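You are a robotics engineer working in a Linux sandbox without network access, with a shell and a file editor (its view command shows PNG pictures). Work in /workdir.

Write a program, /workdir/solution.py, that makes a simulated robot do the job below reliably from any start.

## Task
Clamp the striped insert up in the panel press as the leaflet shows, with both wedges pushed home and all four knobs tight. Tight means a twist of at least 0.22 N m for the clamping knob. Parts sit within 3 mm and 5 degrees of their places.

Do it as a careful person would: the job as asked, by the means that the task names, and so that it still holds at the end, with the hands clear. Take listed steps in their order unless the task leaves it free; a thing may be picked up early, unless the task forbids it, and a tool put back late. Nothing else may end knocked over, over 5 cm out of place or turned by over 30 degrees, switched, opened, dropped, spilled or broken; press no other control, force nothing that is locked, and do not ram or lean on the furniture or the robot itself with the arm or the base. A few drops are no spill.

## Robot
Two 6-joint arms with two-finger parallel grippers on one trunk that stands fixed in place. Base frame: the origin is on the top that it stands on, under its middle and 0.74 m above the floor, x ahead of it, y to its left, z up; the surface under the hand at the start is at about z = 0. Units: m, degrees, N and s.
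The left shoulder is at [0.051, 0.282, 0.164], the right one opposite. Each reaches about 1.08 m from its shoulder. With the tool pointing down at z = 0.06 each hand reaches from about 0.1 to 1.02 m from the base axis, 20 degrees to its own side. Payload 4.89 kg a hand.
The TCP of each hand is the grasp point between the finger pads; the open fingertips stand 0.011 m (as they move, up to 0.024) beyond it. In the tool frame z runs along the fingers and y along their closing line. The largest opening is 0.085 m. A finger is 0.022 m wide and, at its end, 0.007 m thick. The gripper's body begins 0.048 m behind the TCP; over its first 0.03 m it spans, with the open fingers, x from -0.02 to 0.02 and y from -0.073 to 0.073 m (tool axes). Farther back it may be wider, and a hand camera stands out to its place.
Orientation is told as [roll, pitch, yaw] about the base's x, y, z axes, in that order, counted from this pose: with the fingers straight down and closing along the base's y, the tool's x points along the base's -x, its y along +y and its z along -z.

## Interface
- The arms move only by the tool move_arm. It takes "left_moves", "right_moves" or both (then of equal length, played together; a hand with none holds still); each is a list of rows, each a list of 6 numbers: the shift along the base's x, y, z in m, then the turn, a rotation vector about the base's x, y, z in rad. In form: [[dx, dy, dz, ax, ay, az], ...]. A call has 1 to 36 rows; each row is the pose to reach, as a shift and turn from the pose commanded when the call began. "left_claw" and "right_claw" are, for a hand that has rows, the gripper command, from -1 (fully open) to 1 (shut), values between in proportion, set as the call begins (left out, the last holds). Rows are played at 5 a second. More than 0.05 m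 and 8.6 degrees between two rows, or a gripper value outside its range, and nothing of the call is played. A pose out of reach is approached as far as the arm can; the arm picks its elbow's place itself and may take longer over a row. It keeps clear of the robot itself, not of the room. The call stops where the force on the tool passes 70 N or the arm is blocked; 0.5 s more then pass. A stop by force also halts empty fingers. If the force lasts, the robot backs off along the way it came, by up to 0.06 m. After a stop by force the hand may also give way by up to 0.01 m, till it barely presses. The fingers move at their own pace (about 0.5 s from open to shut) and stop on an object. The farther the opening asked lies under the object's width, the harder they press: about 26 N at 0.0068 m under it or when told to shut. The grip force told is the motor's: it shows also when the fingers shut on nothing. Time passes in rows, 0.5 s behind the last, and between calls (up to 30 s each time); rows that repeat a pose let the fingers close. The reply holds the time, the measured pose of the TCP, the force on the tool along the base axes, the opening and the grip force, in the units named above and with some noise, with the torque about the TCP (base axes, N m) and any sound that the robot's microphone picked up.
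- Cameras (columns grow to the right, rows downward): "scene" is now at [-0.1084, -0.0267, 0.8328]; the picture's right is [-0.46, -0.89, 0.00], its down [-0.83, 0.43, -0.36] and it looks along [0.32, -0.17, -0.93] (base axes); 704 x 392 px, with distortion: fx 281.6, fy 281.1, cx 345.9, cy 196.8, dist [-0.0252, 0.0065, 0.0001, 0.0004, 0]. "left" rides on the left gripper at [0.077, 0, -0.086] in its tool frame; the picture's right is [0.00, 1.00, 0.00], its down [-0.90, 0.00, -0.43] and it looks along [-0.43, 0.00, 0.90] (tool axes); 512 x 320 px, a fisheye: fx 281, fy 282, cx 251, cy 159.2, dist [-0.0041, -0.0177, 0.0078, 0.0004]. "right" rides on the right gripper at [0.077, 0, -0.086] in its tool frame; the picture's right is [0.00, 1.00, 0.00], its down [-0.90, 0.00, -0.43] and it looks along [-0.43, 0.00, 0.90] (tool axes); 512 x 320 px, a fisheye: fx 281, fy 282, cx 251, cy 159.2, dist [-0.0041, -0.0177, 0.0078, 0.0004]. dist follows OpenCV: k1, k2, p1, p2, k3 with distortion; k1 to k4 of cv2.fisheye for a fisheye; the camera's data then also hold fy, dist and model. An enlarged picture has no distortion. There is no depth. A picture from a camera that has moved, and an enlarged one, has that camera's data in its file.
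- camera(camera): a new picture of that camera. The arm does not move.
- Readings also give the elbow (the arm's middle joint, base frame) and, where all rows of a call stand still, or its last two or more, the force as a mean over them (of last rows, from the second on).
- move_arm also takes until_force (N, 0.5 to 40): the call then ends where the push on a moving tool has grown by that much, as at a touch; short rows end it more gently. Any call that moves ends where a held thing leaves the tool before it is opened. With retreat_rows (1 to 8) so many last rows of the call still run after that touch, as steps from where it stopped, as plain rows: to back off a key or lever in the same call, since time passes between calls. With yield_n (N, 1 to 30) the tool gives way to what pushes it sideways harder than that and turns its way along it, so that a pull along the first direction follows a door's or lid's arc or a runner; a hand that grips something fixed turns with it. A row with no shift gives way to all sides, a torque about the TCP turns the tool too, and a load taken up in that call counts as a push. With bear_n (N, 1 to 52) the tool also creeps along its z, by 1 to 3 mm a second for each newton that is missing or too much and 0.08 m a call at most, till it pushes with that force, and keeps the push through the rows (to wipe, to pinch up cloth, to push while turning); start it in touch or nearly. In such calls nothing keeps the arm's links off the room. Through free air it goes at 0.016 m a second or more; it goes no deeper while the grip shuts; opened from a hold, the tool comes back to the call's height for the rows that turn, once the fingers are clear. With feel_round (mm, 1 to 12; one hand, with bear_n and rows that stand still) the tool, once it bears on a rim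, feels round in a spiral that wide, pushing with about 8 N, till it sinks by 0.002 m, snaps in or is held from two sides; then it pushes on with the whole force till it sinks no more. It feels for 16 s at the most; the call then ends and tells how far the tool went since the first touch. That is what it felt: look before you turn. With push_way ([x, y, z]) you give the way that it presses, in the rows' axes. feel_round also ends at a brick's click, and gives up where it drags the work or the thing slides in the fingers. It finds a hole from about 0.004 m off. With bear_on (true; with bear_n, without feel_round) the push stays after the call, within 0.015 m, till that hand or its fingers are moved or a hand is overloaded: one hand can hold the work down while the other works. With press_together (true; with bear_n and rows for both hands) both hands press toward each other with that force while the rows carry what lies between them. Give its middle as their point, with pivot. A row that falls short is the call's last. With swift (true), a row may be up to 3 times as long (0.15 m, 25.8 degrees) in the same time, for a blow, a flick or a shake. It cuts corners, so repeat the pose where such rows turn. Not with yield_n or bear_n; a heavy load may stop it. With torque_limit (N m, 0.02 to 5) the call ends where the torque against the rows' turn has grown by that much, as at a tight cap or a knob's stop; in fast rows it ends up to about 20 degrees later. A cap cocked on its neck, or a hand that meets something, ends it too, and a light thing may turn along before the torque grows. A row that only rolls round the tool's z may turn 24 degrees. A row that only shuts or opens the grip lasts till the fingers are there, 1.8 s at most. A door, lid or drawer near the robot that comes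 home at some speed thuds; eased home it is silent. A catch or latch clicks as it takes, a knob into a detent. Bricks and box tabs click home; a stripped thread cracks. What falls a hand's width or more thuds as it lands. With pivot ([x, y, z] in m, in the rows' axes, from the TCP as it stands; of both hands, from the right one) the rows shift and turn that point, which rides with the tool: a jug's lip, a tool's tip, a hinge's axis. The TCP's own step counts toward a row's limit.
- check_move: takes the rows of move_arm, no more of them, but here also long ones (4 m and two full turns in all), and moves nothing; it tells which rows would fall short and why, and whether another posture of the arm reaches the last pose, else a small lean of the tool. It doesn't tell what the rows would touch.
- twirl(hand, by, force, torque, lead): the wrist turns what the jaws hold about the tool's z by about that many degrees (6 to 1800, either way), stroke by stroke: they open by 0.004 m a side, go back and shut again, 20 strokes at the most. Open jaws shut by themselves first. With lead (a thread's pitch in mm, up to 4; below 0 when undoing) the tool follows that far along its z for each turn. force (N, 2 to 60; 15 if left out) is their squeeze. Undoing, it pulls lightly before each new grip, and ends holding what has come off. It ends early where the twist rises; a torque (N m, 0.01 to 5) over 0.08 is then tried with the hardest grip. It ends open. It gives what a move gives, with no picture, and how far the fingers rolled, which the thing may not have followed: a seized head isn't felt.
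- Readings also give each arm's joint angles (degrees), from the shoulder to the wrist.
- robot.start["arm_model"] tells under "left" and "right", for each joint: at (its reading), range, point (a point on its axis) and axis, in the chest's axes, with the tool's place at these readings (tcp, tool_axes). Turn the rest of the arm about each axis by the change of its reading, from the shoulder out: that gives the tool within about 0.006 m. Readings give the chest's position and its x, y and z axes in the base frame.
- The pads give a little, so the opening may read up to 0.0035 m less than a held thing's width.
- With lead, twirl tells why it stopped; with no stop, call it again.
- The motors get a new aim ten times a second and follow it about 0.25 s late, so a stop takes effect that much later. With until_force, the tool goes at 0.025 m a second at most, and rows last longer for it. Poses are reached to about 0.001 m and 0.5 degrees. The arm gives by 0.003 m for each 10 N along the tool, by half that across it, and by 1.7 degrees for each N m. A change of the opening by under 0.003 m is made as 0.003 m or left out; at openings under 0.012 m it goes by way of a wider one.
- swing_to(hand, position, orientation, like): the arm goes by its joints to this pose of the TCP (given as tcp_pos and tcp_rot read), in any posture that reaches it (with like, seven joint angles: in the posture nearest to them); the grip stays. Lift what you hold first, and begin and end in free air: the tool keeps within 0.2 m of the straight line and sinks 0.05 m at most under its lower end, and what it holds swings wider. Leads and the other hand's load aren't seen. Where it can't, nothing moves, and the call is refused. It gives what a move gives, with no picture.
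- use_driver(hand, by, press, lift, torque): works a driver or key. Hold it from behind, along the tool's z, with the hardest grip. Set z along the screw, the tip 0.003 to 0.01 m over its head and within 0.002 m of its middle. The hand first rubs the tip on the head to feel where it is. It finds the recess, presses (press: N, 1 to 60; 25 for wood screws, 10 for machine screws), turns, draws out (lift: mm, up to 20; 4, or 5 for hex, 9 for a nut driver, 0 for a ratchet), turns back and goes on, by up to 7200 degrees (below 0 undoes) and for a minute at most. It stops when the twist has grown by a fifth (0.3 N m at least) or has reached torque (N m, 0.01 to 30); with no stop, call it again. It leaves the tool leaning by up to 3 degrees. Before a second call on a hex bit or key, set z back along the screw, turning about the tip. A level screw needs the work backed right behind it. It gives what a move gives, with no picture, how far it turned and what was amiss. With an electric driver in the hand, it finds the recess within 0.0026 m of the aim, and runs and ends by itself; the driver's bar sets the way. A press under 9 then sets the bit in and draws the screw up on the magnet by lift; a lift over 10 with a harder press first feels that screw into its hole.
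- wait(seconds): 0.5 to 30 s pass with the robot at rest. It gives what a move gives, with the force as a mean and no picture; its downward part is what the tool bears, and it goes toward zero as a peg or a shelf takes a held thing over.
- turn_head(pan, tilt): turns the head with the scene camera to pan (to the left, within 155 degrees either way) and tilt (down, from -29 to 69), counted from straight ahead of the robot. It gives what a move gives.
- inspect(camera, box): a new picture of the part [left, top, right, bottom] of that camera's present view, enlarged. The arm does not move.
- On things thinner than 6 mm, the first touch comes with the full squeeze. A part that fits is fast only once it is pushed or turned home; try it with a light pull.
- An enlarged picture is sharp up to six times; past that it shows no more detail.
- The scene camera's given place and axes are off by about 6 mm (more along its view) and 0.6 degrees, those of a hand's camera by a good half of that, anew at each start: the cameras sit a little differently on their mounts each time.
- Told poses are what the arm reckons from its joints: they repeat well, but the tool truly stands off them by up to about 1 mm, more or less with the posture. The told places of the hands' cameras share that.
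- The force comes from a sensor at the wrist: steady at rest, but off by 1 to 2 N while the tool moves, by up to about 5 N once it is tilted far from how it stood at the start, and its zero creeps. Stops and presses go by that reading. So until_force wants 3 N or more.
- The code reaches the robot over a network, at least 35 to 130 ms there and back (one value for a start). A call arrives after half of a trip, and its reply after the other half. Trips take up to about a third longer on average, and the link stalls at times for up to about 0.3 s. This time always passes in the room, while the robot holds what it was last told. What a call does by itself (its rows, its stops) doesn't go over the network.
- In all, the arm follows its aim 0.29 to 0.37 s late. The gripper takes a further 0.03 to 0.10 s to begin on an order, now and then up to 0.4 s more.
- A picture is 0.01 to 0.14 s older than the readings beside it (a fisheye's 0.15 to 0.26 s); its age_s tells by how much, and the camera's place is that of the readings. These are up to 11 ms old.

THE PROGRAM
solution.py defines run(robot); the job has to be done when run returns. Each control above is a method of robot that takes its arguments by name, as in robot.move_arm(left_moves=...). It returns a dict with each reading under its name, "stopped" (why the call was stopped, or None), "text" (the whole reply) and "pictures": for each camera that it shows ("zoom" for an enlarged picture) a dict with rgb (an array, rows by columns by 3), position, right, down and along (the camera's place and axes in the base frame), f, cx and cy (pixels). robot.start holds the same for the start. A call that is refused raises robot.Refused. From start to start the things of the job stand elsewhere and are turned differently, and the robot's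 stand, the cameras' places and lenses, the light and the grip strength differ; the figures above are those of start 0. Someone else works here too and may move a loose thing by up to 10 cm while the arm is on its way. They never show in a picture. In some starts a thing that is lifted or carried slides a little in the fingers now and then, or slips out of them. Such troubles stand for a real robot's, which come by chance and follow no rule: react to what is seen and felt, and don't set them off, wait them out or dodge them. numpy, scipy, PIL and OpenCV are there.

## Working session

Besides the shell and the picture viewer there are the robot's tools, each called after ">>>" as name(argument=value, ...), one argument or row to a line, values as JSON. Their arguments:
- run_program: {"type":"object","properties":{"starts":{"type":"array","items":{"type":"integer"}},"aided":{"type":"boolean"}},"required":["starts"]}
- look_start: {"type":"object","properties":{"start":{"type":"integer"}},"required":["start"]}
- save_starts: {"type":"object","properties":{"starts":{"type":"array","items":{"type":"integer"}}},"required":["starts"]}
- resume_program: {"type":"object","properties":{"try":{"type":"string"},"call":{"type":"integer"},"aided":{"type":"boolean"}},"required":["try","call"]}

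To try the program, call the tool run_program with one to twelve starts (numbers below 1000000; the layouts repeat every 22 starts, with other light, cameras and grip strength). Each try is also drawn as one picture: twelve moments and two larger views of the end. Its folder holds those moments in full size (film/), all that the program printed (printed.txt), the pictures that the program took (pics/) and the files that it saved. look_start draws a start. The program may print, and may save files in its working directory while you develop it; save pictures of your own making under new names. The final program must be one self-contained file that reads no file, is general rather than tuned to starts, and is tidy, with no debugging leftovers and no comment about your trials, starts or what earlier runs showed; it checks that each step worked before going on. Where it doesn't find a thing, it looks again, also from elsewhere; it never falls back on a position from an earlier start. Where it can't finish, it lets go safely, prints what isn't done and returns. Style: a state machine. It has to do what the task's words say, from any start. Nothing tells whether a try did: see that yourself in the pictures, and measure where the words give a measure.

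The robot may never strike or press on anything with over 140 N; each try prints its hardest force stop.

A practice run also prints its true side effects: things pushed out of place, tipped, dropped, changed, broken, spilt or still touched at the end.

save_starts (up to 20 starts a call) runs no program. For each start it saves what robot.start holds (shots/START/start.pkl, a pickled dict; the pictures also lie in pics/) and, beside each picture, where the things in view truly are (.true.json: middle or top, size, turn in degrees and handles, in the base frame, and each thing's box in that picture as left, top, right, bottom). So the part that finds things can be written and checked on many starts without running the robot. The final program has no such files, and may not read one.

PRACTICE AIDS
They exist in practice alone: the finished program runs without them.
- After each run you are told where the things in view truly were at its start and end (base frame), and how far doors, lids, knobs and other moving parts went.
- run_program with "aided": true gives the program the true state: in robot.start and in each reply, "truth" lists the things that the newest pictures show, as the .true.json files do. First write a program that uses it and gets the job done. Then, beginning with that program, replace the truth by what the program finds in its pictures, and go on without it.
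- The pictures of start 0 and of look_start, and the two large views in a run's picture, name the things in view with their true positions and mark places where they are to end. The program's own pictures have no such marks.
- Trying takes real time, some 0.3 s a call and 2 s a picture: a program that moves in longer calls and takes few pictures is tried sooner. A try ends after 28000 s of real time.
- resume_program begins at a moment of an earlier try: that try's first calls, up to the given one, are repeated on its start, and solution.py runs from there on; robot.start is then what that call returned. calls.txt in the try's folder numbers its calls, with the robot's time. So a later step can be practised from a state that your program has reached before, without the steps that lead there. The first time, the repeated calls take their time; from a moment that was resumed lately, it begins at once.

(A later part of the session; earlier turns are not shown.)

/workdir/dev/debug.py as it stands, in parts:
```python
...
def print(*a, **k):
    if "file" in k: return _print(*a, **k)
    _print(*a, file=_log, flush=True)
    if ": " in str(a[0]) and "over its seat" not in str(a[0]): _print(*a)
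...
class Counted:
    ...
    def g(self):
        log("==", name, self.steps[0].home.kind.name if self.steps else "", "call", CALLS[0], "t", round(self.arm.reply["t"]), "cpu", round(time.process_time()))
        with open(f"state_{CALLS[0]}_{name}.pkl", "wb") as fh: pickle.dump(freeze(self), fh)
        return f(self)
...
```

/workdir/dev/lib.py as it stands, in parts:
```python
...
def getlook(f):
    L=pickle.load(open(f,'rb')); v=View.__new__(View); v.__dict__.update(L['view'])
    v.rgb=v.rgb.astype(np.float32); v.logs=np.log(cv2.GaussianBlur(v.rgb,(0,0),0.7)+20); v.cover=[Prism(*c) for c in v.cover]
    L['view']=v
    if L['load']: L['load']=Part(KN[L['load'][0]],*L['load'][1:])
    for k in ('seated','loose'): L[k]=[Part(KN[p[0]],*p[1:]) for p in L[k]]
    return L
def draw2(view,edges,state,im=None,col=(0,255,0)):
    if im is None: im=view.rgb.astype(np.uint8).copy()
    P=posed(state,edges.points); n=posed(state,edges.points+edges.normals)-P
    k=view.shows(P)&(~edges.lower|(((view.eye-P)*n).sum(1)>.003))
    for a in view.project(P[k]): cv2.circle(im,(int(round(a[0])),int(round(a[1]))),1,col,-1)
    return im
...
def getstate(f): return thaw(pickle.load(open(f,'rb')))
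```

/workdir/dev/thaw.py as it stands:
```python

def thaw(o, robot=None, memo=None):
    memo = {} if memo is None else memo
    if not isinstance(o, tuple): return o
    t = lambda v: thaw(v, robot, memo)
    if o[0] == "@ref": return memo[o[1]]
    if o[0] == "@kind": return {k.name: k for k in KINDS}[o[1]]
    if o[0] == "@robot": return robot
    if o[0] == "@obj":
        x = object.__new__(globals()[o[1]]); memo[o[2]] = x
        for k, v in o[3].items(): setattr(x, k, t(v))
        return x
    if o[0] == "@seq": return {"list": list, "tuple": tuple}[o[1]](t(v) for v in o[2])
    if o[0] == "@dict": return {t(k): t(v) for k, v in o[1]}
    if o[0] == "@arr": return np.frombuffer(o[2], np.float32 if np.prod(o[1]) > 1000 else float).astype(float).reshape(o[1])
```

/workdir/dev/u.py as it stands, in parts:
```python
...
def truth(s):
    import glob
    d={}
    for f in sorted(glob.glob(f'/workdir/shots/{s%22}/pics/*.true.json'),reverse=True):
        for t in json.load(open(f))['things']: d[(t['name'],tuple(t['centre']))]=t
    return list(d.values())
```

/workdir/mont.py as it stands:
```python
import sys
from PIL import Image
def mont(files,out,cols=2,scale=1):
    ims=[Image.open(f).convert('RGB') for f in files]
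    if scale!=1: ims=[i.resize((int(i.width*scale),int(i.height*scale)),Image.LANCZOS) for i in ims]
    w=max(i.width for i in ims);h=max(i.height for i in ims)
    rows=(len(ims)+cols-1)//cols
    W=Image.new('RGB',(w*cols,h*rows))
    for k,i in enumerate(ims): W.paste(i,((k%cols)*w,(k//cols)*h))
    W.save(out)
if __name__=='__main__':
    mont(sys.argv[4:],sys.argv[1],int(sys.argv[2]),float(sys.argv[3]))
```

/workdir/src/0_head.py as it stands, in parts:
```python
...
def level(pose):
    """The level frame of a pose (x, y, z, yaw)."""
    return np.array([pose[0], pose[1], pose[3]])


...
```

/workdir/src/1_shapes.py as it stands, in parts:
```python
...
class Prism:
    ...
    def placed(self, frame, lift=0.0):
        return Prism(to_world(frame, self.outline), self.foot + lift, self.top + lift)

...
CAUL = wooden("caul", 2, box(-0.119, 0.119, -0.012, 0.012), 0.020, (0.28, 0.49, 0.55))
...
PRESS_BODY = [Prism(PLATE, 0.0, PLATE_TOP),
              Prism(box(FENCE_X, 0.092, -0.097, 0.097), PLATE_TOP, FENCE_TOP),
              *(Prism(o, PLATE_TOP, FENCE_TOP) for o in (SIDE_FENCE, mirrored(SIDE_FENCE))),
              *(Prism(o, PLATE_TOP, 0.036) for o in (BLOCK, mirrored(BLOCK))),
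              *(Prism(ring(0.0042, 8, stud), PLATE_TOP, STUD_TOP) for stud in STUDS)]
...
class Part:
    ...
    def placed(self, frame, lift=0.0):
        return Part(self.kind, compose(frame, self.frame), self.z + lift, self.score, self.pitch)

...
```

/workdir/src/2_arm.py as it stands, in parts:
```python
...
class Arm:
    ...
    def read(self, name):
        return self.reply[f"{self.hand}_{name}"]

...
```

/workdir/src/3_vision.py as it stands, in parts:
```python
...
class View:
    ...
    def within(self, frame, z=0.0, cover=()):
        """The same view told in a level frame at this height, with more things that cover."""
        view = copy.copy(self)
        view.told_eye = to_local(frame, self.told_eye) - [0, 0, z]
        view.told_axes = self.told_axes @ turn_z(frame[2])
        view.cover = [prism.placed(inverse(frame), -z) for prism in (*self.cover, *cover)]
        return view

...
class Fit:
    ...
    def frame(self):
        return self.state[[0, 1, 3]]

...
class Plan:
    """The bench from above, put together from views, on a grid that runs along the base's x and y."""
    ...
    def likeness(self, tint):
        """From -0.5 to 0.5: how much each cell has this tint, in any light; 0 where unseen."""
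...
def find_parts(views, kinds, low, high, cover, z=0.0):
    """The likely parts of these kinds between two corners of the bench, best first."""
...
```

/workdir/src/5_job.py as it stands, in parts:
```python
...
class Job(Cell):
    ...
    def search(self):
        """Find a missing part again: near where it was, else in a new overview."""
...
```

View /tmp/a.png

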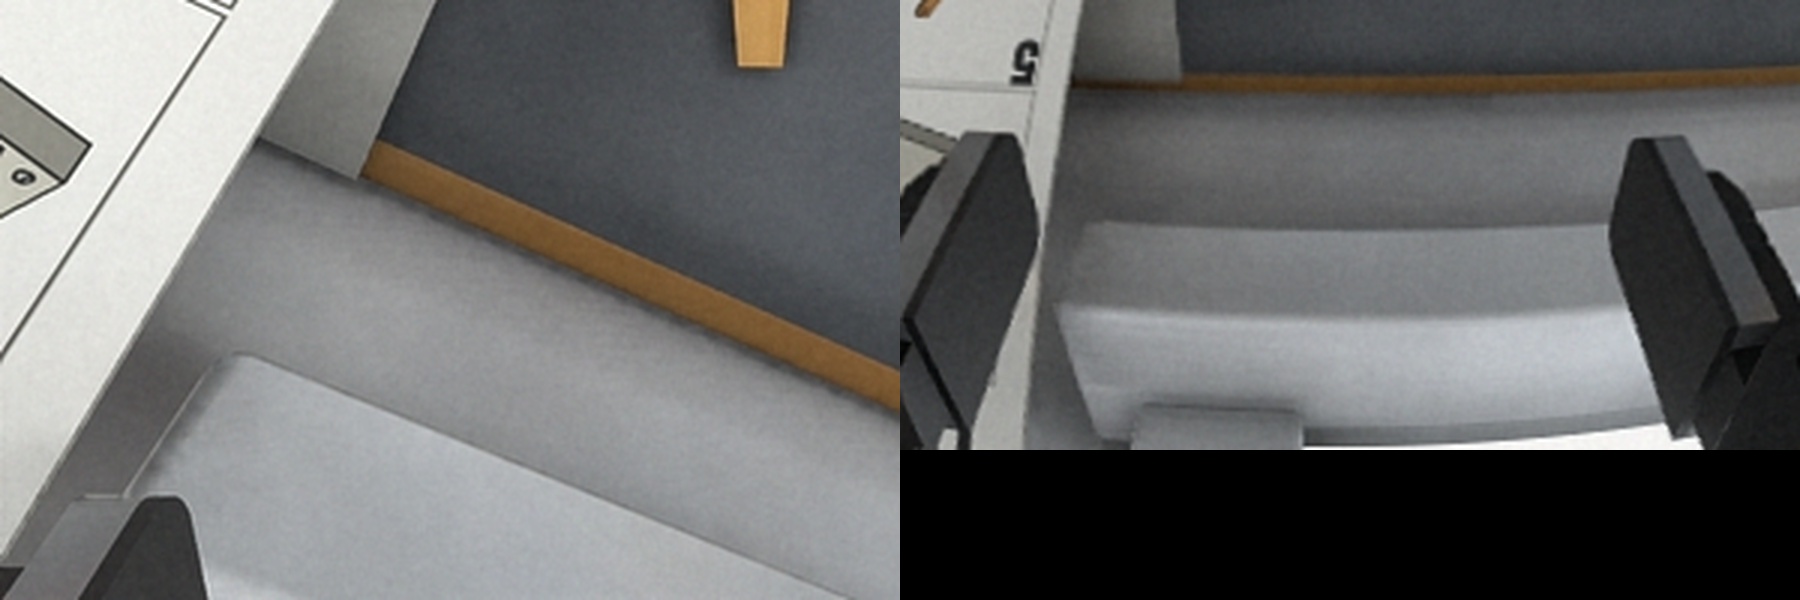

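```bash
cd /workdir; awk '/== drive_wedges/,0' runs/013_start2/log.txt | cut -c1-200 | head -90
```

```text
== drive_wedges caul call 265 t 408 cpu 23
   # 267 l 3 [ 0.2198  0.029   0.1222 90.0719] 0.0  err [-0.6 -0.6 -0.4] F [ 0.  -0.6  0. ] w 0.0  
   # 268 l 3 [ 0.2198  0.029   0.0702 90.0719]   err [-0.1  0.4 -1.4] F [ 0.6 -0.6  0.3] w 0.0  
   # 269 l 5 [ 0.2198  0.029   0.0522 90.0719]  {'until_force': 6.0} err [ 0.1  0.2 -0.7] F [ 0.3 -0.2  0.2] w 0.0  
   # 270 l 26 [ 0.2221 -0.0219  0.0522 90.0719]  {'until_force': 8.0} err [ 0.4  9.6 -1.2] F [ 0.3 -0.4 -0.3] w 0.0 stopped in row 24 (left hand): the force on the tool changed by as much as was asked
wedge at 96.6 F [ 0.3 -0.4 -0.3] stopped in row 24 (left hand): the force on the tool changed by as much as was asked; the commanded pose now lies on the row's line, as far along as the tool got
   # 271 l 1 [ 0.2221 -0.0063  0.0522 90.0719]   err [-0.3  0.6  0.8] F [ 0.3 -0.7 -0.2] w 0.0  
   # 272 l 5 [ 0.2221 -0.0063  0.1222 90.0719]   err [-1.   0.5  0.6] F [ 0.7 -0.8 -0.2] w 0.0  
   # 273 inspect {'camera': 'left', 'box': [202, 0, 283, 146]}
   fit inspect_seat d [ 0.23  0.51 -0.47 -0.13 -0.04  0.  ] sup 1.0 58
   # 275 l 8 [ 0.2201 -0.2688  0.1222 90.0719] 0.0  err [-0.7  0.3  0.5] F [ 0.2 -0.4 -0.2] w 0.0  
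   # 276 l 3 [ 0.2201 -0.2688  0.0702 90.0719]   err [-0.7  0.3  0.5] F [ 0.4 -0.1  0.1] w 0.0  
   # 277 l 5 [ 0.2201 -0.2688  0.0522 90.0719]  {'until_force': 6.0} err [-0.7  0.5  0.3] F [ 0.  -0.7 -0.1] w 0.0  
   # 278 l 26 [ 0.2224 -0.2179  0.0522 90.0719]  {'until_force': 8.0} err [-1.1 -9.4  1. ] F [ 0.2 -0.7  0.1] w 0.0 stopped in row 25 (left hand): the force on the tool changed by as much as was asked
wedge at 96.4 F [ 0.2 -0.7  0.1] stopped in row 25 (left hand): the force on the tool changed by as much as was asked; the commanded pose now lies on the row's line, as far along as the tool got
   # 279 l 1 [ 0.2224 -0.2333  0.0522 90.0719]   err [ 0.3  0.1 -1. ] F [ 0.5 -0.1  0. ] w 0.0  
   # 280 l 5 [ 0.2224 -0.2333  0.1222 90.0719]   err [-0.   0.4 -0.5] F [ 0.4 -0.2 -0.4] w 0.0  
   # 281 inspect {'camera': 'left', 'box': [208, 146, 288, 259]}
   fit inspect_seat d [ 0.57  1.75  1.54  0.1  -0.13  0.  ] sup 1.0 28
   # 283 l 3 [ 0.2224 -0.2332  0.1222 90.0719] 0.0  err [-0.   0.3 -0.6] F [ 0.5 -0.3 -0.4] w 0.0  
   # 284 l 3 [ 0.2224 -0.2332  0.0702 90.0719]   err [ 0.1 -0.1 -0.8] F [ 0.7 -0.4  0. ] w 0.0  
   # 285 l 5 [ 0.2224 -0.2332  0.0522 90.0719]  {'until_force': 6.0} err [ 0.1  0.  -0.7] F [ 0.3 -0.3  0.2] w 0.0  
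   # 286 l 8 [ 0.2224 -0.2179  0.0522 90.0719]  {'until_force': 30.0} err [ 0.3 -4.6  1.2] F [  0.8 -17.1  -0.3] w 0.0  
wedge at 91.6 F [  0.8 -17.1  -0.3] None
   # 287 l 1 [ 0.2224 -0.2285  0.0522 90.0719]   err [-0.3  5.2 -1.8] F [ 0.1 -0.6  0.3] w 0.0  
drive_wedges: the hand was stopped: None
== recover caul call 287 t 441 cpu 24
   # 289 l 3 [ 0.2221 -0.2235  0.0506 90.2   ] 0.02  err [-0.2  0.  -0.2] F [-1.4 -0.2 -0.2] w 0.0198  
   # 290 l 4 [ 0.2221 -0.2235  0.1206 90.2   ]   err [ 0.1  0.  -0.1] F [ 0.4 -0.6 -0.6] w 0.0201  
== search caul call 290 t 445 cpu 24
   # 292 l 5 [ 0.2221 -0.2235  0.24   90.2   ] 0.085  err [ 0.2  0.2 -0.1] F [ 0.3 -0.5  0.1] w 0.0851  
   # 293 inspect {'camera': 'left', 'box': [79, 0, 425, 267]}
== approach caul call 293 t 447 cpu 24
   # 295 l 21 [  0.3022  -0.0253   0.165  -72.0694] 0.038  err [-0.2 -0.3 -0.4] F [ 0.4 -0.5  0. ] w 0.038  
   # 296 l 16 [   0.3555    0.1068    0.115  -180.249 ] 0.038  err [ 0.3 -0.1 -0.5] F [ 0.6 -0.6  0.2] w 0.038  
   # 297 inspect {'camera': 'left', 'box': [80, 0, 423, 312]}
== pick caul call 297 t 456 cpu 24
   # 299 l 3 [   0.355     0.1081    0.115  -180.1457] 0.038  err [-0.3 -0.3 -0.5] F [ 0.3 -0.4 -0.1] w 0.038  
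   # 300 l 3 [   0.355     0.1081    0.0652 -180.1457]   err [ 0.1 -0.5  0. ] F [ 0.4 -0.9  0.5] w 0.038  
   # 301 l 9 [   0.355     0.1081    0.0302 -180.1457]  {'until_force': 6.0} err [ 0.2 -0.6 -0.4] F [ 0.5 -0.4  0.2] w 0.038  
   # 302 l 3 [   0.355     0.1081    0.0302 -180.1457] 0.0  err [ 0.2 -0.5 -0.4] F [ 0.2 -0.6  0.3] w 0.0239  
   # 303 l 3 [   0.355     0.1081    0.0602 -180.1457]   err [ 0.2 -0.3  0.1] F [ 0.2 -0.3 -1.1] w 0.0239  
== carry caul call 303 t 464 cpu 24
   # 305 l 12 [   0.3343   -0.1797    0.1378 -179.9281]   err [-0.1 -0.2 -0.5] F [ 0.8  0.  -1. ] w 0.0239  
== seat caul call 305 t 467 cpu 24
   # 306 inspect {'camera': 'left', 'box': [155, 0, 346, 258]}
   fit fit_held d [-0.17  0.1   0.22  0.08  0.54  0.  ] sup 0.86 74
   fit measure_load d [-0.12  0.09  0.   -0.01  0.    0.  ] sup 0.96 112
   # 307 l 5 [   0.3346   -0.1796    0.1071 -180.0185]   err [-0.1 -0.3  0.1] F [ 0.3 -0.6 -0.5] w 0.0239  
   # 308 inspect {'camera': 'left', 'box': [172, 0, 329, 259]}
   fit fit_held d [-0.31  0.03  0.42  0.01  0.14  0.  ] sup 0.92 74
   fit measure_load d [-0.15 -0.19  0.   -0.03  0.    0.  ] sup 0.81 102
   # 309 l 3 [   0.3346   -0.1798    0.1007 -180.0458]   err [ 0.1 -0.2 -0.1] F [ 0.7 -0.5 -0.8] w 0.0239  
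   # 310 l 12 [   0.3346   -0.1797    0.0652 -180.0458]  {'until_force': 6.0} err [ 0.4 -0.6  2.6] F [ 0.5 -0.7  0.3] w 0.0239 stopped in row 12 (left hand): the force on the tool changed by as much a
caul: 0.6 mm over its seat
   # 311 l 3 [   0.335    -0.1803    0.0678 -180.4   ] 0.0294  err [-0.4  0.3 -0.2] F [ 0.3 -0.4  0.3] w 0.0296  
   # 312 l 3 [   0.335    -0.1803    0.0898 -180.4   ]   err [-0.4  0.1 -0.2] F [0.3 0.  0. ] w 0.0296  
== check caul call 312 t 476 cpu 25
   # 313 l 5 [   0.335    -0.1803    0.1598 -180.4   ]   err [-0.5  0.6  0.1] F [ 0.2 -0.8 -0.2] w 0.0296  
   # 314 inspect {'camera': 'left', 'box': [214, 21, 294, 317]}
   fit inspect_seat d [ 0.47 -0.05  0.28 -0.32 -0.02  0.  ] sup 1.0 140
== approach caul call 314 t 478 cpu 25
   # 316 l 21 [  0.3595  -0.0115   0.125  -20.5483] 0.03  err [-0.6  0.2 -0.3] F [ 0.3 -0.8 -0.2] w 0.0296  
   # 317 l 5 [0.3631 0.0127 0.12   2.2876] 0.03  err [ 0.   0.1 -0.4] F [ 0.5 -0.3 -0.1] w 0.0296  
   # 318 inspect {'camera': 'left', 'box': [77, 0, 425, 304]}
== pick caul call 318 t 485 cpu 25
== draw_clear caul call 318 t 485 cpu 25
   # 320 l 14 [ 0.3619  0.0132  0.115  92.4595] 0.0792  err [-0.8  0.1  0.5] F [ 0.1 -0.4 -0.1] w 0.0794  
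   # 321 l 4 [ 0.3619  0.0132  0.0454 92.4595]   err [-0.5  0.2 -0.3] F [ 0.6 -0.6  0. ] w 0.0794  
   # 322 l 7 [ 0.3619  0.0132  0.0314 92.4595]  {'until_force': 6.0} err [-0.3 -0.2  3.6] F [1.1 0.1 2.2] w 0.0802 stopped in row 7 (left hand): the force on the tool changed by as much as was asked; 
draw_clear: row 1 steps farther than a row can; nothing moved
== recover caul call 323 t 493 cpu 25
recover: row 1 steps farther than a row can; nothing moved
== recover caul call 325 t 494 cpu 25
recover: row 1 steps farther than a row can; nothing moved
== recover caul call 327 t 495 cpu 25
recover: row 1 steps farther than a row can; nothing moved
```

```bash
cd /workdir && awk '/== drive_wedges/,0' runs/013_start6/log.txt | cut -c1-200 | head -70; tail -22 runs/013_start2/printed.txt | cut -c1-250
```

```text
== drive_wedges caul call 267 t 468 cpu 24
   # 269 r 3 [ 0.2199  0.0291  0.1222 89.8717] 0.0  err [ 0.  -0.1 -1.5] F [ 0.1 -0.3  0. ] w 0.0  
   # 270 r 3 [ 0.2199  0.0291  0.0702 89.8717]   err [ 0.4 -0.8 -1.4] F [0.1 0.2 0.5] w 0.0  
   # 271 r 5 [ 0.2199  0.0291  0.0522 89.8717]  {'until_force': 6.0} err [ 0.4 -0.5 -1.8] F [-0.3  0.   0.4] w 0.0  
   # 272 r 26 [ 0.222  -0.0218  0.0522 89.8717]  {'until_force': 8.0} err [-0.1  9.2 -1. ] F [-0.2  0.7 -0.3] w 0.0 stopped in row 24 (right hand): the force on the tool changed by as much as was aske
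wedge at 96.2 F [-0.2  0.7 -0.3] stopped in row 24 (right hand): the force on the tool changed by as much as was asked; the commanded pose now lies on the row's line, as far along as the tool got
   # 273 r 1 [ 0.2221 -0.0066  0.0522 89.8717]   err [ 0.1  0.1 -0.2] F [ 0.  -0.2 -0.8] w 0.0  
   # 274 r 5 [ 0.2221 -0.0066  0.1222 89.8717]   err [-0.1  0.8 -0.4] F [ 0.3  0.2 -0.4] w 0.0  
   # 275 inspect {'camera': 'right', 'box': [206, 0, 288, 149]}
   fit inspect_seat d [ 0.57 -0.44 -0.59 -0.17 -0.08  0.  ] sup 1.0 58
   # 276 check ["row 22 (row 22: the arm would meet the robot's body; short by 0.006 m and 0.0 degrees; n
   # 277 check ["row 22 (row 22: the arm would meet the robot's body; short by 0.006 m and 0.0 degrees; n
   # 278 check ["row 22 (row 22: the arm would meet the robot's body; short by 0.006 m and 0.0 degrees; n
   # 279 check ["row 22 (row 22: the arm would meet the robot's body; short by 0.006 m and 0.0 degrees; n
   # 280 check ["row 22 (row 22: the arm would meet the robot's body; short by 0.006 m and 0.0 degrees; n
   # 281 check ["row 19 (row 19: the arm would meet the robot's body; short by 0.007 m and 0.0 degrees; n
   # 282 check ["row 19 (row 19: the arm would meet the robot's body; short by 0.007 m and 0.0 degrees; n
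   # 283 check ["row 19 (row 19: the arm would meet the robot's body; short by 0.007 m and 0.0 degrees; n
   # 284 check ["row 19 (row 19: the arm would meet the robot's body; short by 0.007 m and 0.0 degrees; n
   # 285 check ["row 19 (row 19: the arm would meet the robot's body; short by 0.007 m and 0.0 degrees; n
drive_wedges: no clear way leads there
== recover caul call 285 t 481 cpu 24
   # 287 r 3 [ 0.222  -0.0058  0.1217 89.8   ] 0.02  err [0.1 0.1 0. ] F [ 0.  -0.3 -0.5] w 0.02  
   # 288 r 4 [ 0.222  -0.0058  0.1917 89.8   ]   err [-0.1 -0.3  0.3] F [ 0.   0.  -0.4] w 0.02  
== search caul call 288 t 486 cpu 24
   # 290 r 4 [ 0.222  -0.0058  0.24   89.8   ] 0.085  err [-0.3 -0.4 -0.3] F [-0.1 -0.2 -0.6] w 0.0852  
   # 291 inspect {'camera': 'right', 'box': [72, 0, 423, 251]}
== approach caul call 291 t 488 cpu 25
   # 293 r 14 [0.3096 0.0321 0.115  3.6195] 0.038  err [-0.2 -0.2  0.3] F [-0.3 -0.4  0.6] w 0.0384  
   # 294 inspect {'camera': 'right', 'box': [74, 0, 424, 299]}
== pick caul call 294 t 492 cpu 25
   # 296 r 3 [0.3298 0.0339 0.115  3.6841] 0.038  err [-0.2 -0.4  0.1] F [-0.4 -0.5 -0.1] w 0.0384  
   # 297 r 3 [0.3298 0.0339 0.0652 3.6841]   err [ 0.  -0.4  0. ] F [0.3 0.2 0.6] w 0.0384  
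   # 298 r 9 [0.3298 0.0339 0.0302 3.6841]  {'until_force': 6.0} err [ 0.1 -0.2 -0.1] F [0.  0.2 0.5] w 0.0384  
   # 299 r 3 [0.3298 0.0339 0.0302 3.6841] 0.0  err [ 0.1 -0.3 -0.1] F [-0.1  0.   0.6] w 0.0241  
   # 300 r 3 [0.3298 0.0339 0.0602 3.6841]   err [ 0.  -0.2  0. ] F [ 0.4  0.  -0.8] w 0.0241  
== carry caul call 300 t 500 cpu 25
   # 302 r 10 [ 0.2737 -0.1799  0.1381 -0.1283]   err [-0.2  0.   0.3] F [ 0.2  0.2 -0.6] w 0.0241  
== seat caul call 302 t 503 cpu 25
   # 303 inspect {'camera': 'right', 'box': [145, 0, 352, 256]}
   fit fit_held d [-0.   -0.07  0.33 -0.25 -1.33  0.  ] sup 0.74 68
   fit measure_load d [ 0.3  -0.29  0.   -0.    0.    0.  ] sup 1.0 78
   # 304 r 5 [ 0.274  -0.1803  0.1073  0.1206]   err [-0.3 -0.3  0.4] F [-0.2  0.  -0.1] w 0.0241  
   # 305 inspect {'camera': 'right', 'box': [163, 0, 334, 257]}
   fit fit_held d [-0.   -0.14  0.36 -0.08 -0.18  0.  ] sup 0.74 66
   fit measure_load d [ 0.11 -0.07  0.   -0.02  0.    0.  ] sup 1.0 73
   # 306 r 3 [ 0.2738 -0.18    0.1009  0.1805]   err [ 0.1 -0.7 -0. ] F [ 0.1  0.1 -0.3] w 0.0241  
   # 307 r 12 [ 0.2737 -0.1794  0.0654  0.1805]  {'until_force': 6.0} err [ 0.8 -1.1 20.4] F [0.  0.  0.5] w 0.0241 stopped in row 8 (right hand): the force on the tool changed by as much as was asked
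caul: 18.4 mm over its seat
seat: the caul doesn't go down
== recover caul call 307 t 509 cpu 25
wedge at 96.6 F [ 0.3 -0.4 -0.3] stopped in row 24 (left hand): the force on the tool changed by as much as was asked; the commanded pose now lies on the row's line, as far along as the tool got
wedge at 96.4 F [ 0.2 -0.7  0.1] stopped in row 25 (left hand): the force on the tool changed by as much as was asked; the commanded pose now lies on the row's line, as far along as the tool got
drive_wedges: the hand was stopped: None
draw_clear: row 1 steps farther than a row can; nothing moved
recover: row 1 steps farther than a row can; nothing moved
recover: row 1 steps farther than a row can; nothing moved
recover: row 1 steps farther than a row can; nothing moved
```

```bash
cd /workdir && python3 - <<'E'
exec(open('dev/lib.py').read())
import re
for s in (2,):
    for f in sorted(glob.glob(f'runs/013_start{s}/state_*.pkl'),key=lambda f:int(re.search(r'state_(\d+)',f).group(1)))[-22::2]:
        j=getstate(f); print(f.split('/')[-1], j.arm.read('tcp_rot'))
print([k for k in j.arm.reply])
ims=[]
for n in (303,305):
    L=getlook(f'runs/013_start6/look_{n}.pkl'); v=L['view'].within(level(L['pose']),L['pose'][2]); print(L['load'].frame,L['load'].z)
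    ims.append(draw2(v,CAUL.edges,L['load'].state))
L=getlook(f'runs/013_start6/look_294.pkl'); ims.append(L['view'].rgb.astype('u1'))
Image.fromarray(np.hstack(ims)).save('/tmp/a.png')
E
ls runs; ls pics
```

```text
state_229_carry.pkl [0.7, 0.0, 22.1]
state_238_check.pkl [0.9, -0.8, -95.1]
state_247_pick.pkl [0.9, -1.1, -75.0]
state_256_seat.pkl [-0.3, -0.4, 94.0]
state_265_drive_wedges.pkl [-0.3, -0.9, 93.9]
state_290_search.pkl [-0.5, 4.6, 90.0]
state_297_pick.pkl [-0.5, 4.3, 179.5]
state_305_seat.pkl [-0.4, 4.3, 179.6]
state_314_approach.pkl [-0.9, 9.0, 179.9]
state_318_pick.pkl [-0.7, 8.7, 2.4]
state_325_recover.pkl [-0.7, 8.7, 92.5]
['stopped', 't', 'left_tcp_pos', 'left_tcp_rot', 'left_wrist_force', 'left_mean force', 'left_wrist_torque', 'left_width', 'left_grasp_force', 'left_joint angles', 'left_elbow', 'right_tcp_pos', 'right_tcp_rot', 'right_wrist_force', 'right_mean force', 'right_wrist_torque', 'right_width', 'right_grasp_force', 'right_joint angles', 'right_elbow', 'chest position', 'chest axes', 'head pan, tilt']
[0.03 0.   0.  ] -0.0301
[ 0.03   -0.0001 -0.2523] -0.029766081259468394
002_start4
003_start4
004_start4
005_start0
005_start7
006_start11
006_start16
006_start17
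006_start2
006_start4
006_start6
006_start8
006_start9
007_start1
008_start1
009_start0
010_start0
010_start17
010_start2
010_start6
011_start0
011_start17
011_start2
011_start6
012_start0
012_start2
013_start0
013_start17
013_start2
013_start6
```

View /tmp/a.png

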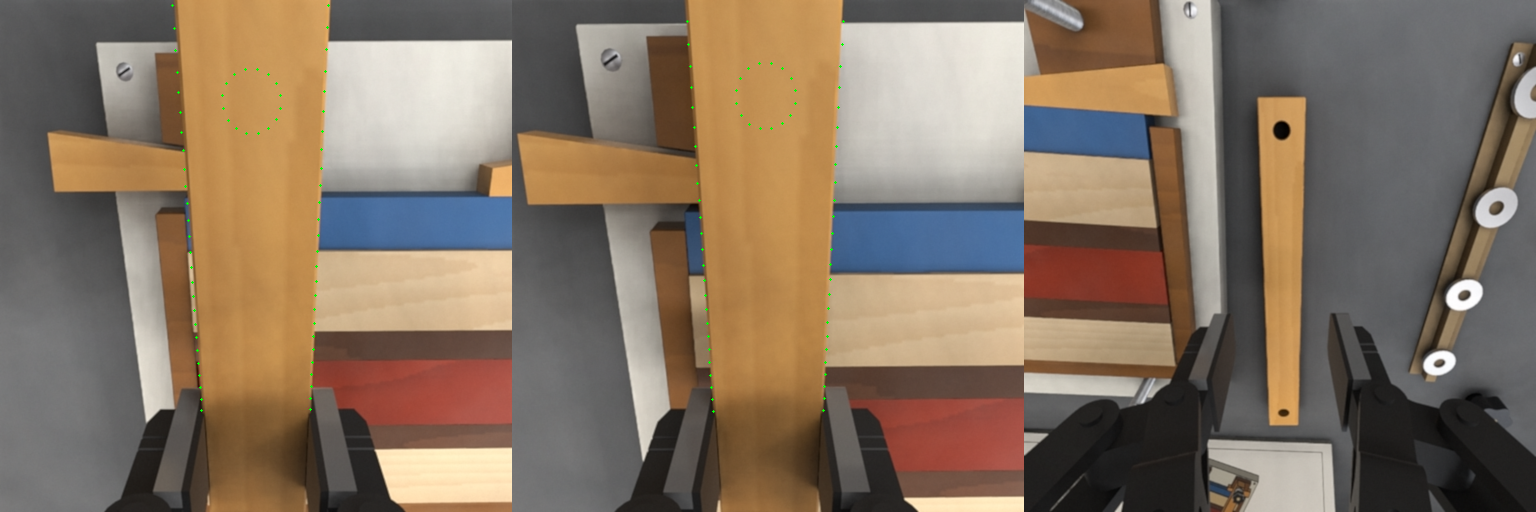

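```bash
cd /workdir && python3 - <<'E'
exec(open('dev/lib.py').read())
L=getlook(f'runs/013_start6/look_294.pkl'); v=L['view']; j=getstate('runs/013_start6/state_291_approach.pkl'); j2=getstate('runs/013_start6/state_294_pick.pkl')
print([ (p.frame,p.score) for p in j.loose if p.kind is CAUL], j2.part.frame, j2.part.score, L['pose'])
print([t['centre'] for t in truth(6) if t['name']=='caul'])
im=draw2(v,CAUL.edges,j2.part.state)
j0=getstate(sorted(glob.glob('runs/013_start6/state_4*_approach.pkl'))[0]); print([ (p.frame,p.score) for p in j0.loose if p.kind is CAUL])
part=[p for p in j.loose if p.kind is CAUL][0]
reach=.154
cover=[prism.placed(j.press) for prism in PRESS_BODY] + j.shades
plan=Plan([v],part.frame[:2]-reach-.02,part.frame[:2]+reach+.02,.002,.014,cover)
lk=plan.likeness(CAUL.tint)
a=cv2.resize(np.clip(plan.rgb,0,255).astype('u1')[::-1,::-1],(512,512),interpolation=0)
b=cv2.resize(np.clip((lk+.5)*255,0,255).astype('u1')[::-1,::-1],(512,512),interpolation=0)
Image.fromarray(np.hstack([im,a,np.dstack([b]*3)])).save('/tmp/a.png')
E
ls runs/002_start4/pics runs/003_start4/pics runs/004_start4/pics | grep png | tr '\n' ' '
```

```text
[(array([0.3395, 0.034 , 3.6195]), 0.8047732193219035), (array([ 0.2987,  0.3403, 86.9238]), 0.8879071735481353)] [0.3597 0.0358 3.6841] 0.7169304917557071 [0.3094 0.0319 0.1153 3.8   ]
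[[0.34, 0.034, 0.01], [0.298, 0.34, 0.01]]
[(array([0.3396, 0.0344, 3.658 ]), 0.9143401384353638), (array([ 0.2987,  0.3403, 86.9238]), 0.8879071735481353)]
000_left.png 000_right.png 000_scene.png 002_scene.png 003_zoom.png 004_zoom.png 005_zoom.png 006_zoom.png 007_zoom.png 008_zoom.png 009_zoom.png 000_left.png 000_right.png 000_scene.png 003_right.png 004_zoom.png 005_zoom.png 006_zoom.png 007_zoom.png 008_zoom.png 009_zoom.png 010_zoom.png 011_zoom.png 012_zoom.png 013_zoom.png 014_zoom.png 015_zoom.png 018_right.png 019_zoom.png 020_zoom.png 021_zoom.png 000_left.png 000_right.png 000_scene.png 054_zoom.png 056_zoom.png 059_zoom.png 062_zoom.png 064_zoom.png 068_zoom.png 071_zoom.png 
```

View /tmp/a.png

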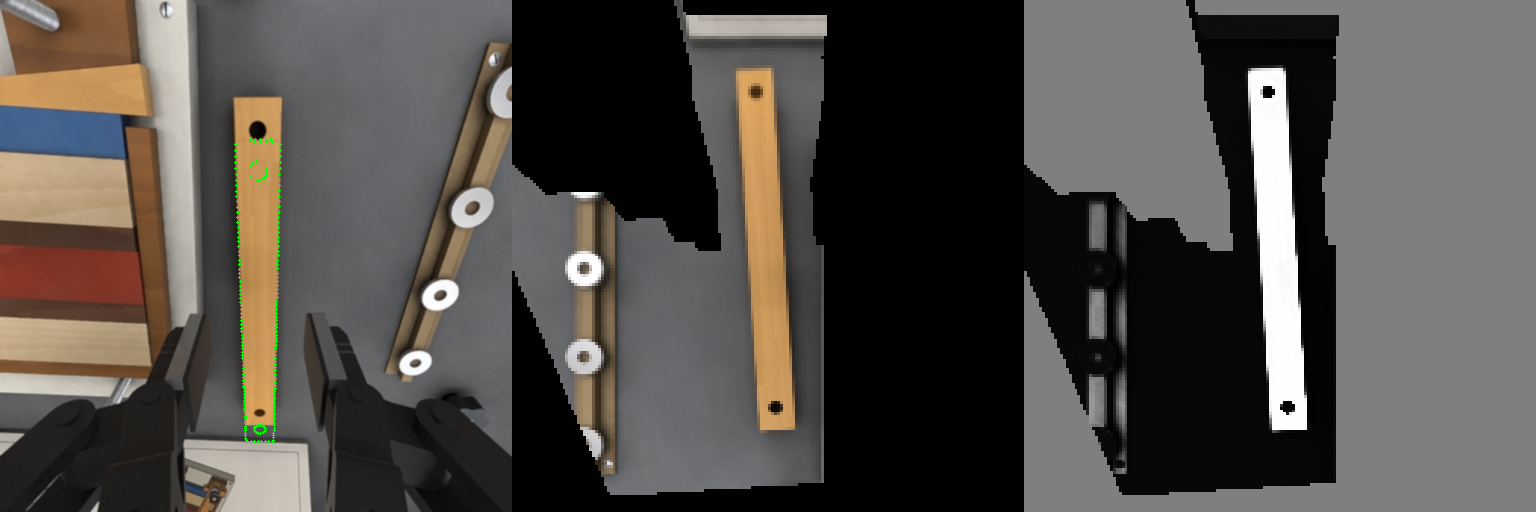

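```bash
cd /workdir && python3 - <<'E'
exec(open('dev/lib.py').read())
L=getlook(f'runs/013_start6/look_294.pkl'); v=L['view']; j=getstate('runs/013_start6/state_291_approach.pkl')
part=[p for p in j.loose if p.kind is CAUL][0]
reach=.154
cover=[prism.placed(j.press) for prism in PRESS_BODY] + j.shades
_r=refine
def refine(views,g,*a,**k):
    p=_r(views,g,*a,**k); print(g.frame,g.score,'->',p.frame,p.score); return p
find_parts([v],[CAUL],part.frame[:2]-reach-.02,part.frame[:2]+reach+.02,cover)
print(refine([v],part,cover))
E
python3 mont.py /tmp/a.png 4 0.55 runs/002_start4/pics/00[3-9]_zoom.png runs/003_start4/pics/00[4-9]_zoom.png runs/003_start4/pics/01[0-5]_zoom.png
```

```text
[0.3595 0.036  3.    ] 0.6358812 -> [0.3597 0.0358 3.6841] 0.797979797979798
[0.3275 0.034  3.    ] 0.6052542 -> [0.3396 0.0345 3.6719] 0.912621359223301
[0.3395 0.034  3.6195] 0.8047732193219035 -> [0.3397 0.0345 3.6732] 0.8980582524271845
Part(kind=Kind(name='caul', count=2, outline=array([[-0.119, -0.012],
       [ 0.119, -0.012],
       [ 0.119,  0.012],
       [-0.119,  0.012]]), height=0.02, tint=(0.28, 0.49, 0.55), period=180.0, edges=<__main__.Edges object at 0x7f5b9c4f8050>), frame=array([0.3397, 0.0345, 3.6732]), z=np.float64(0.0), score=np.float64(0.8980582524271845), pitch=0.0)
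```

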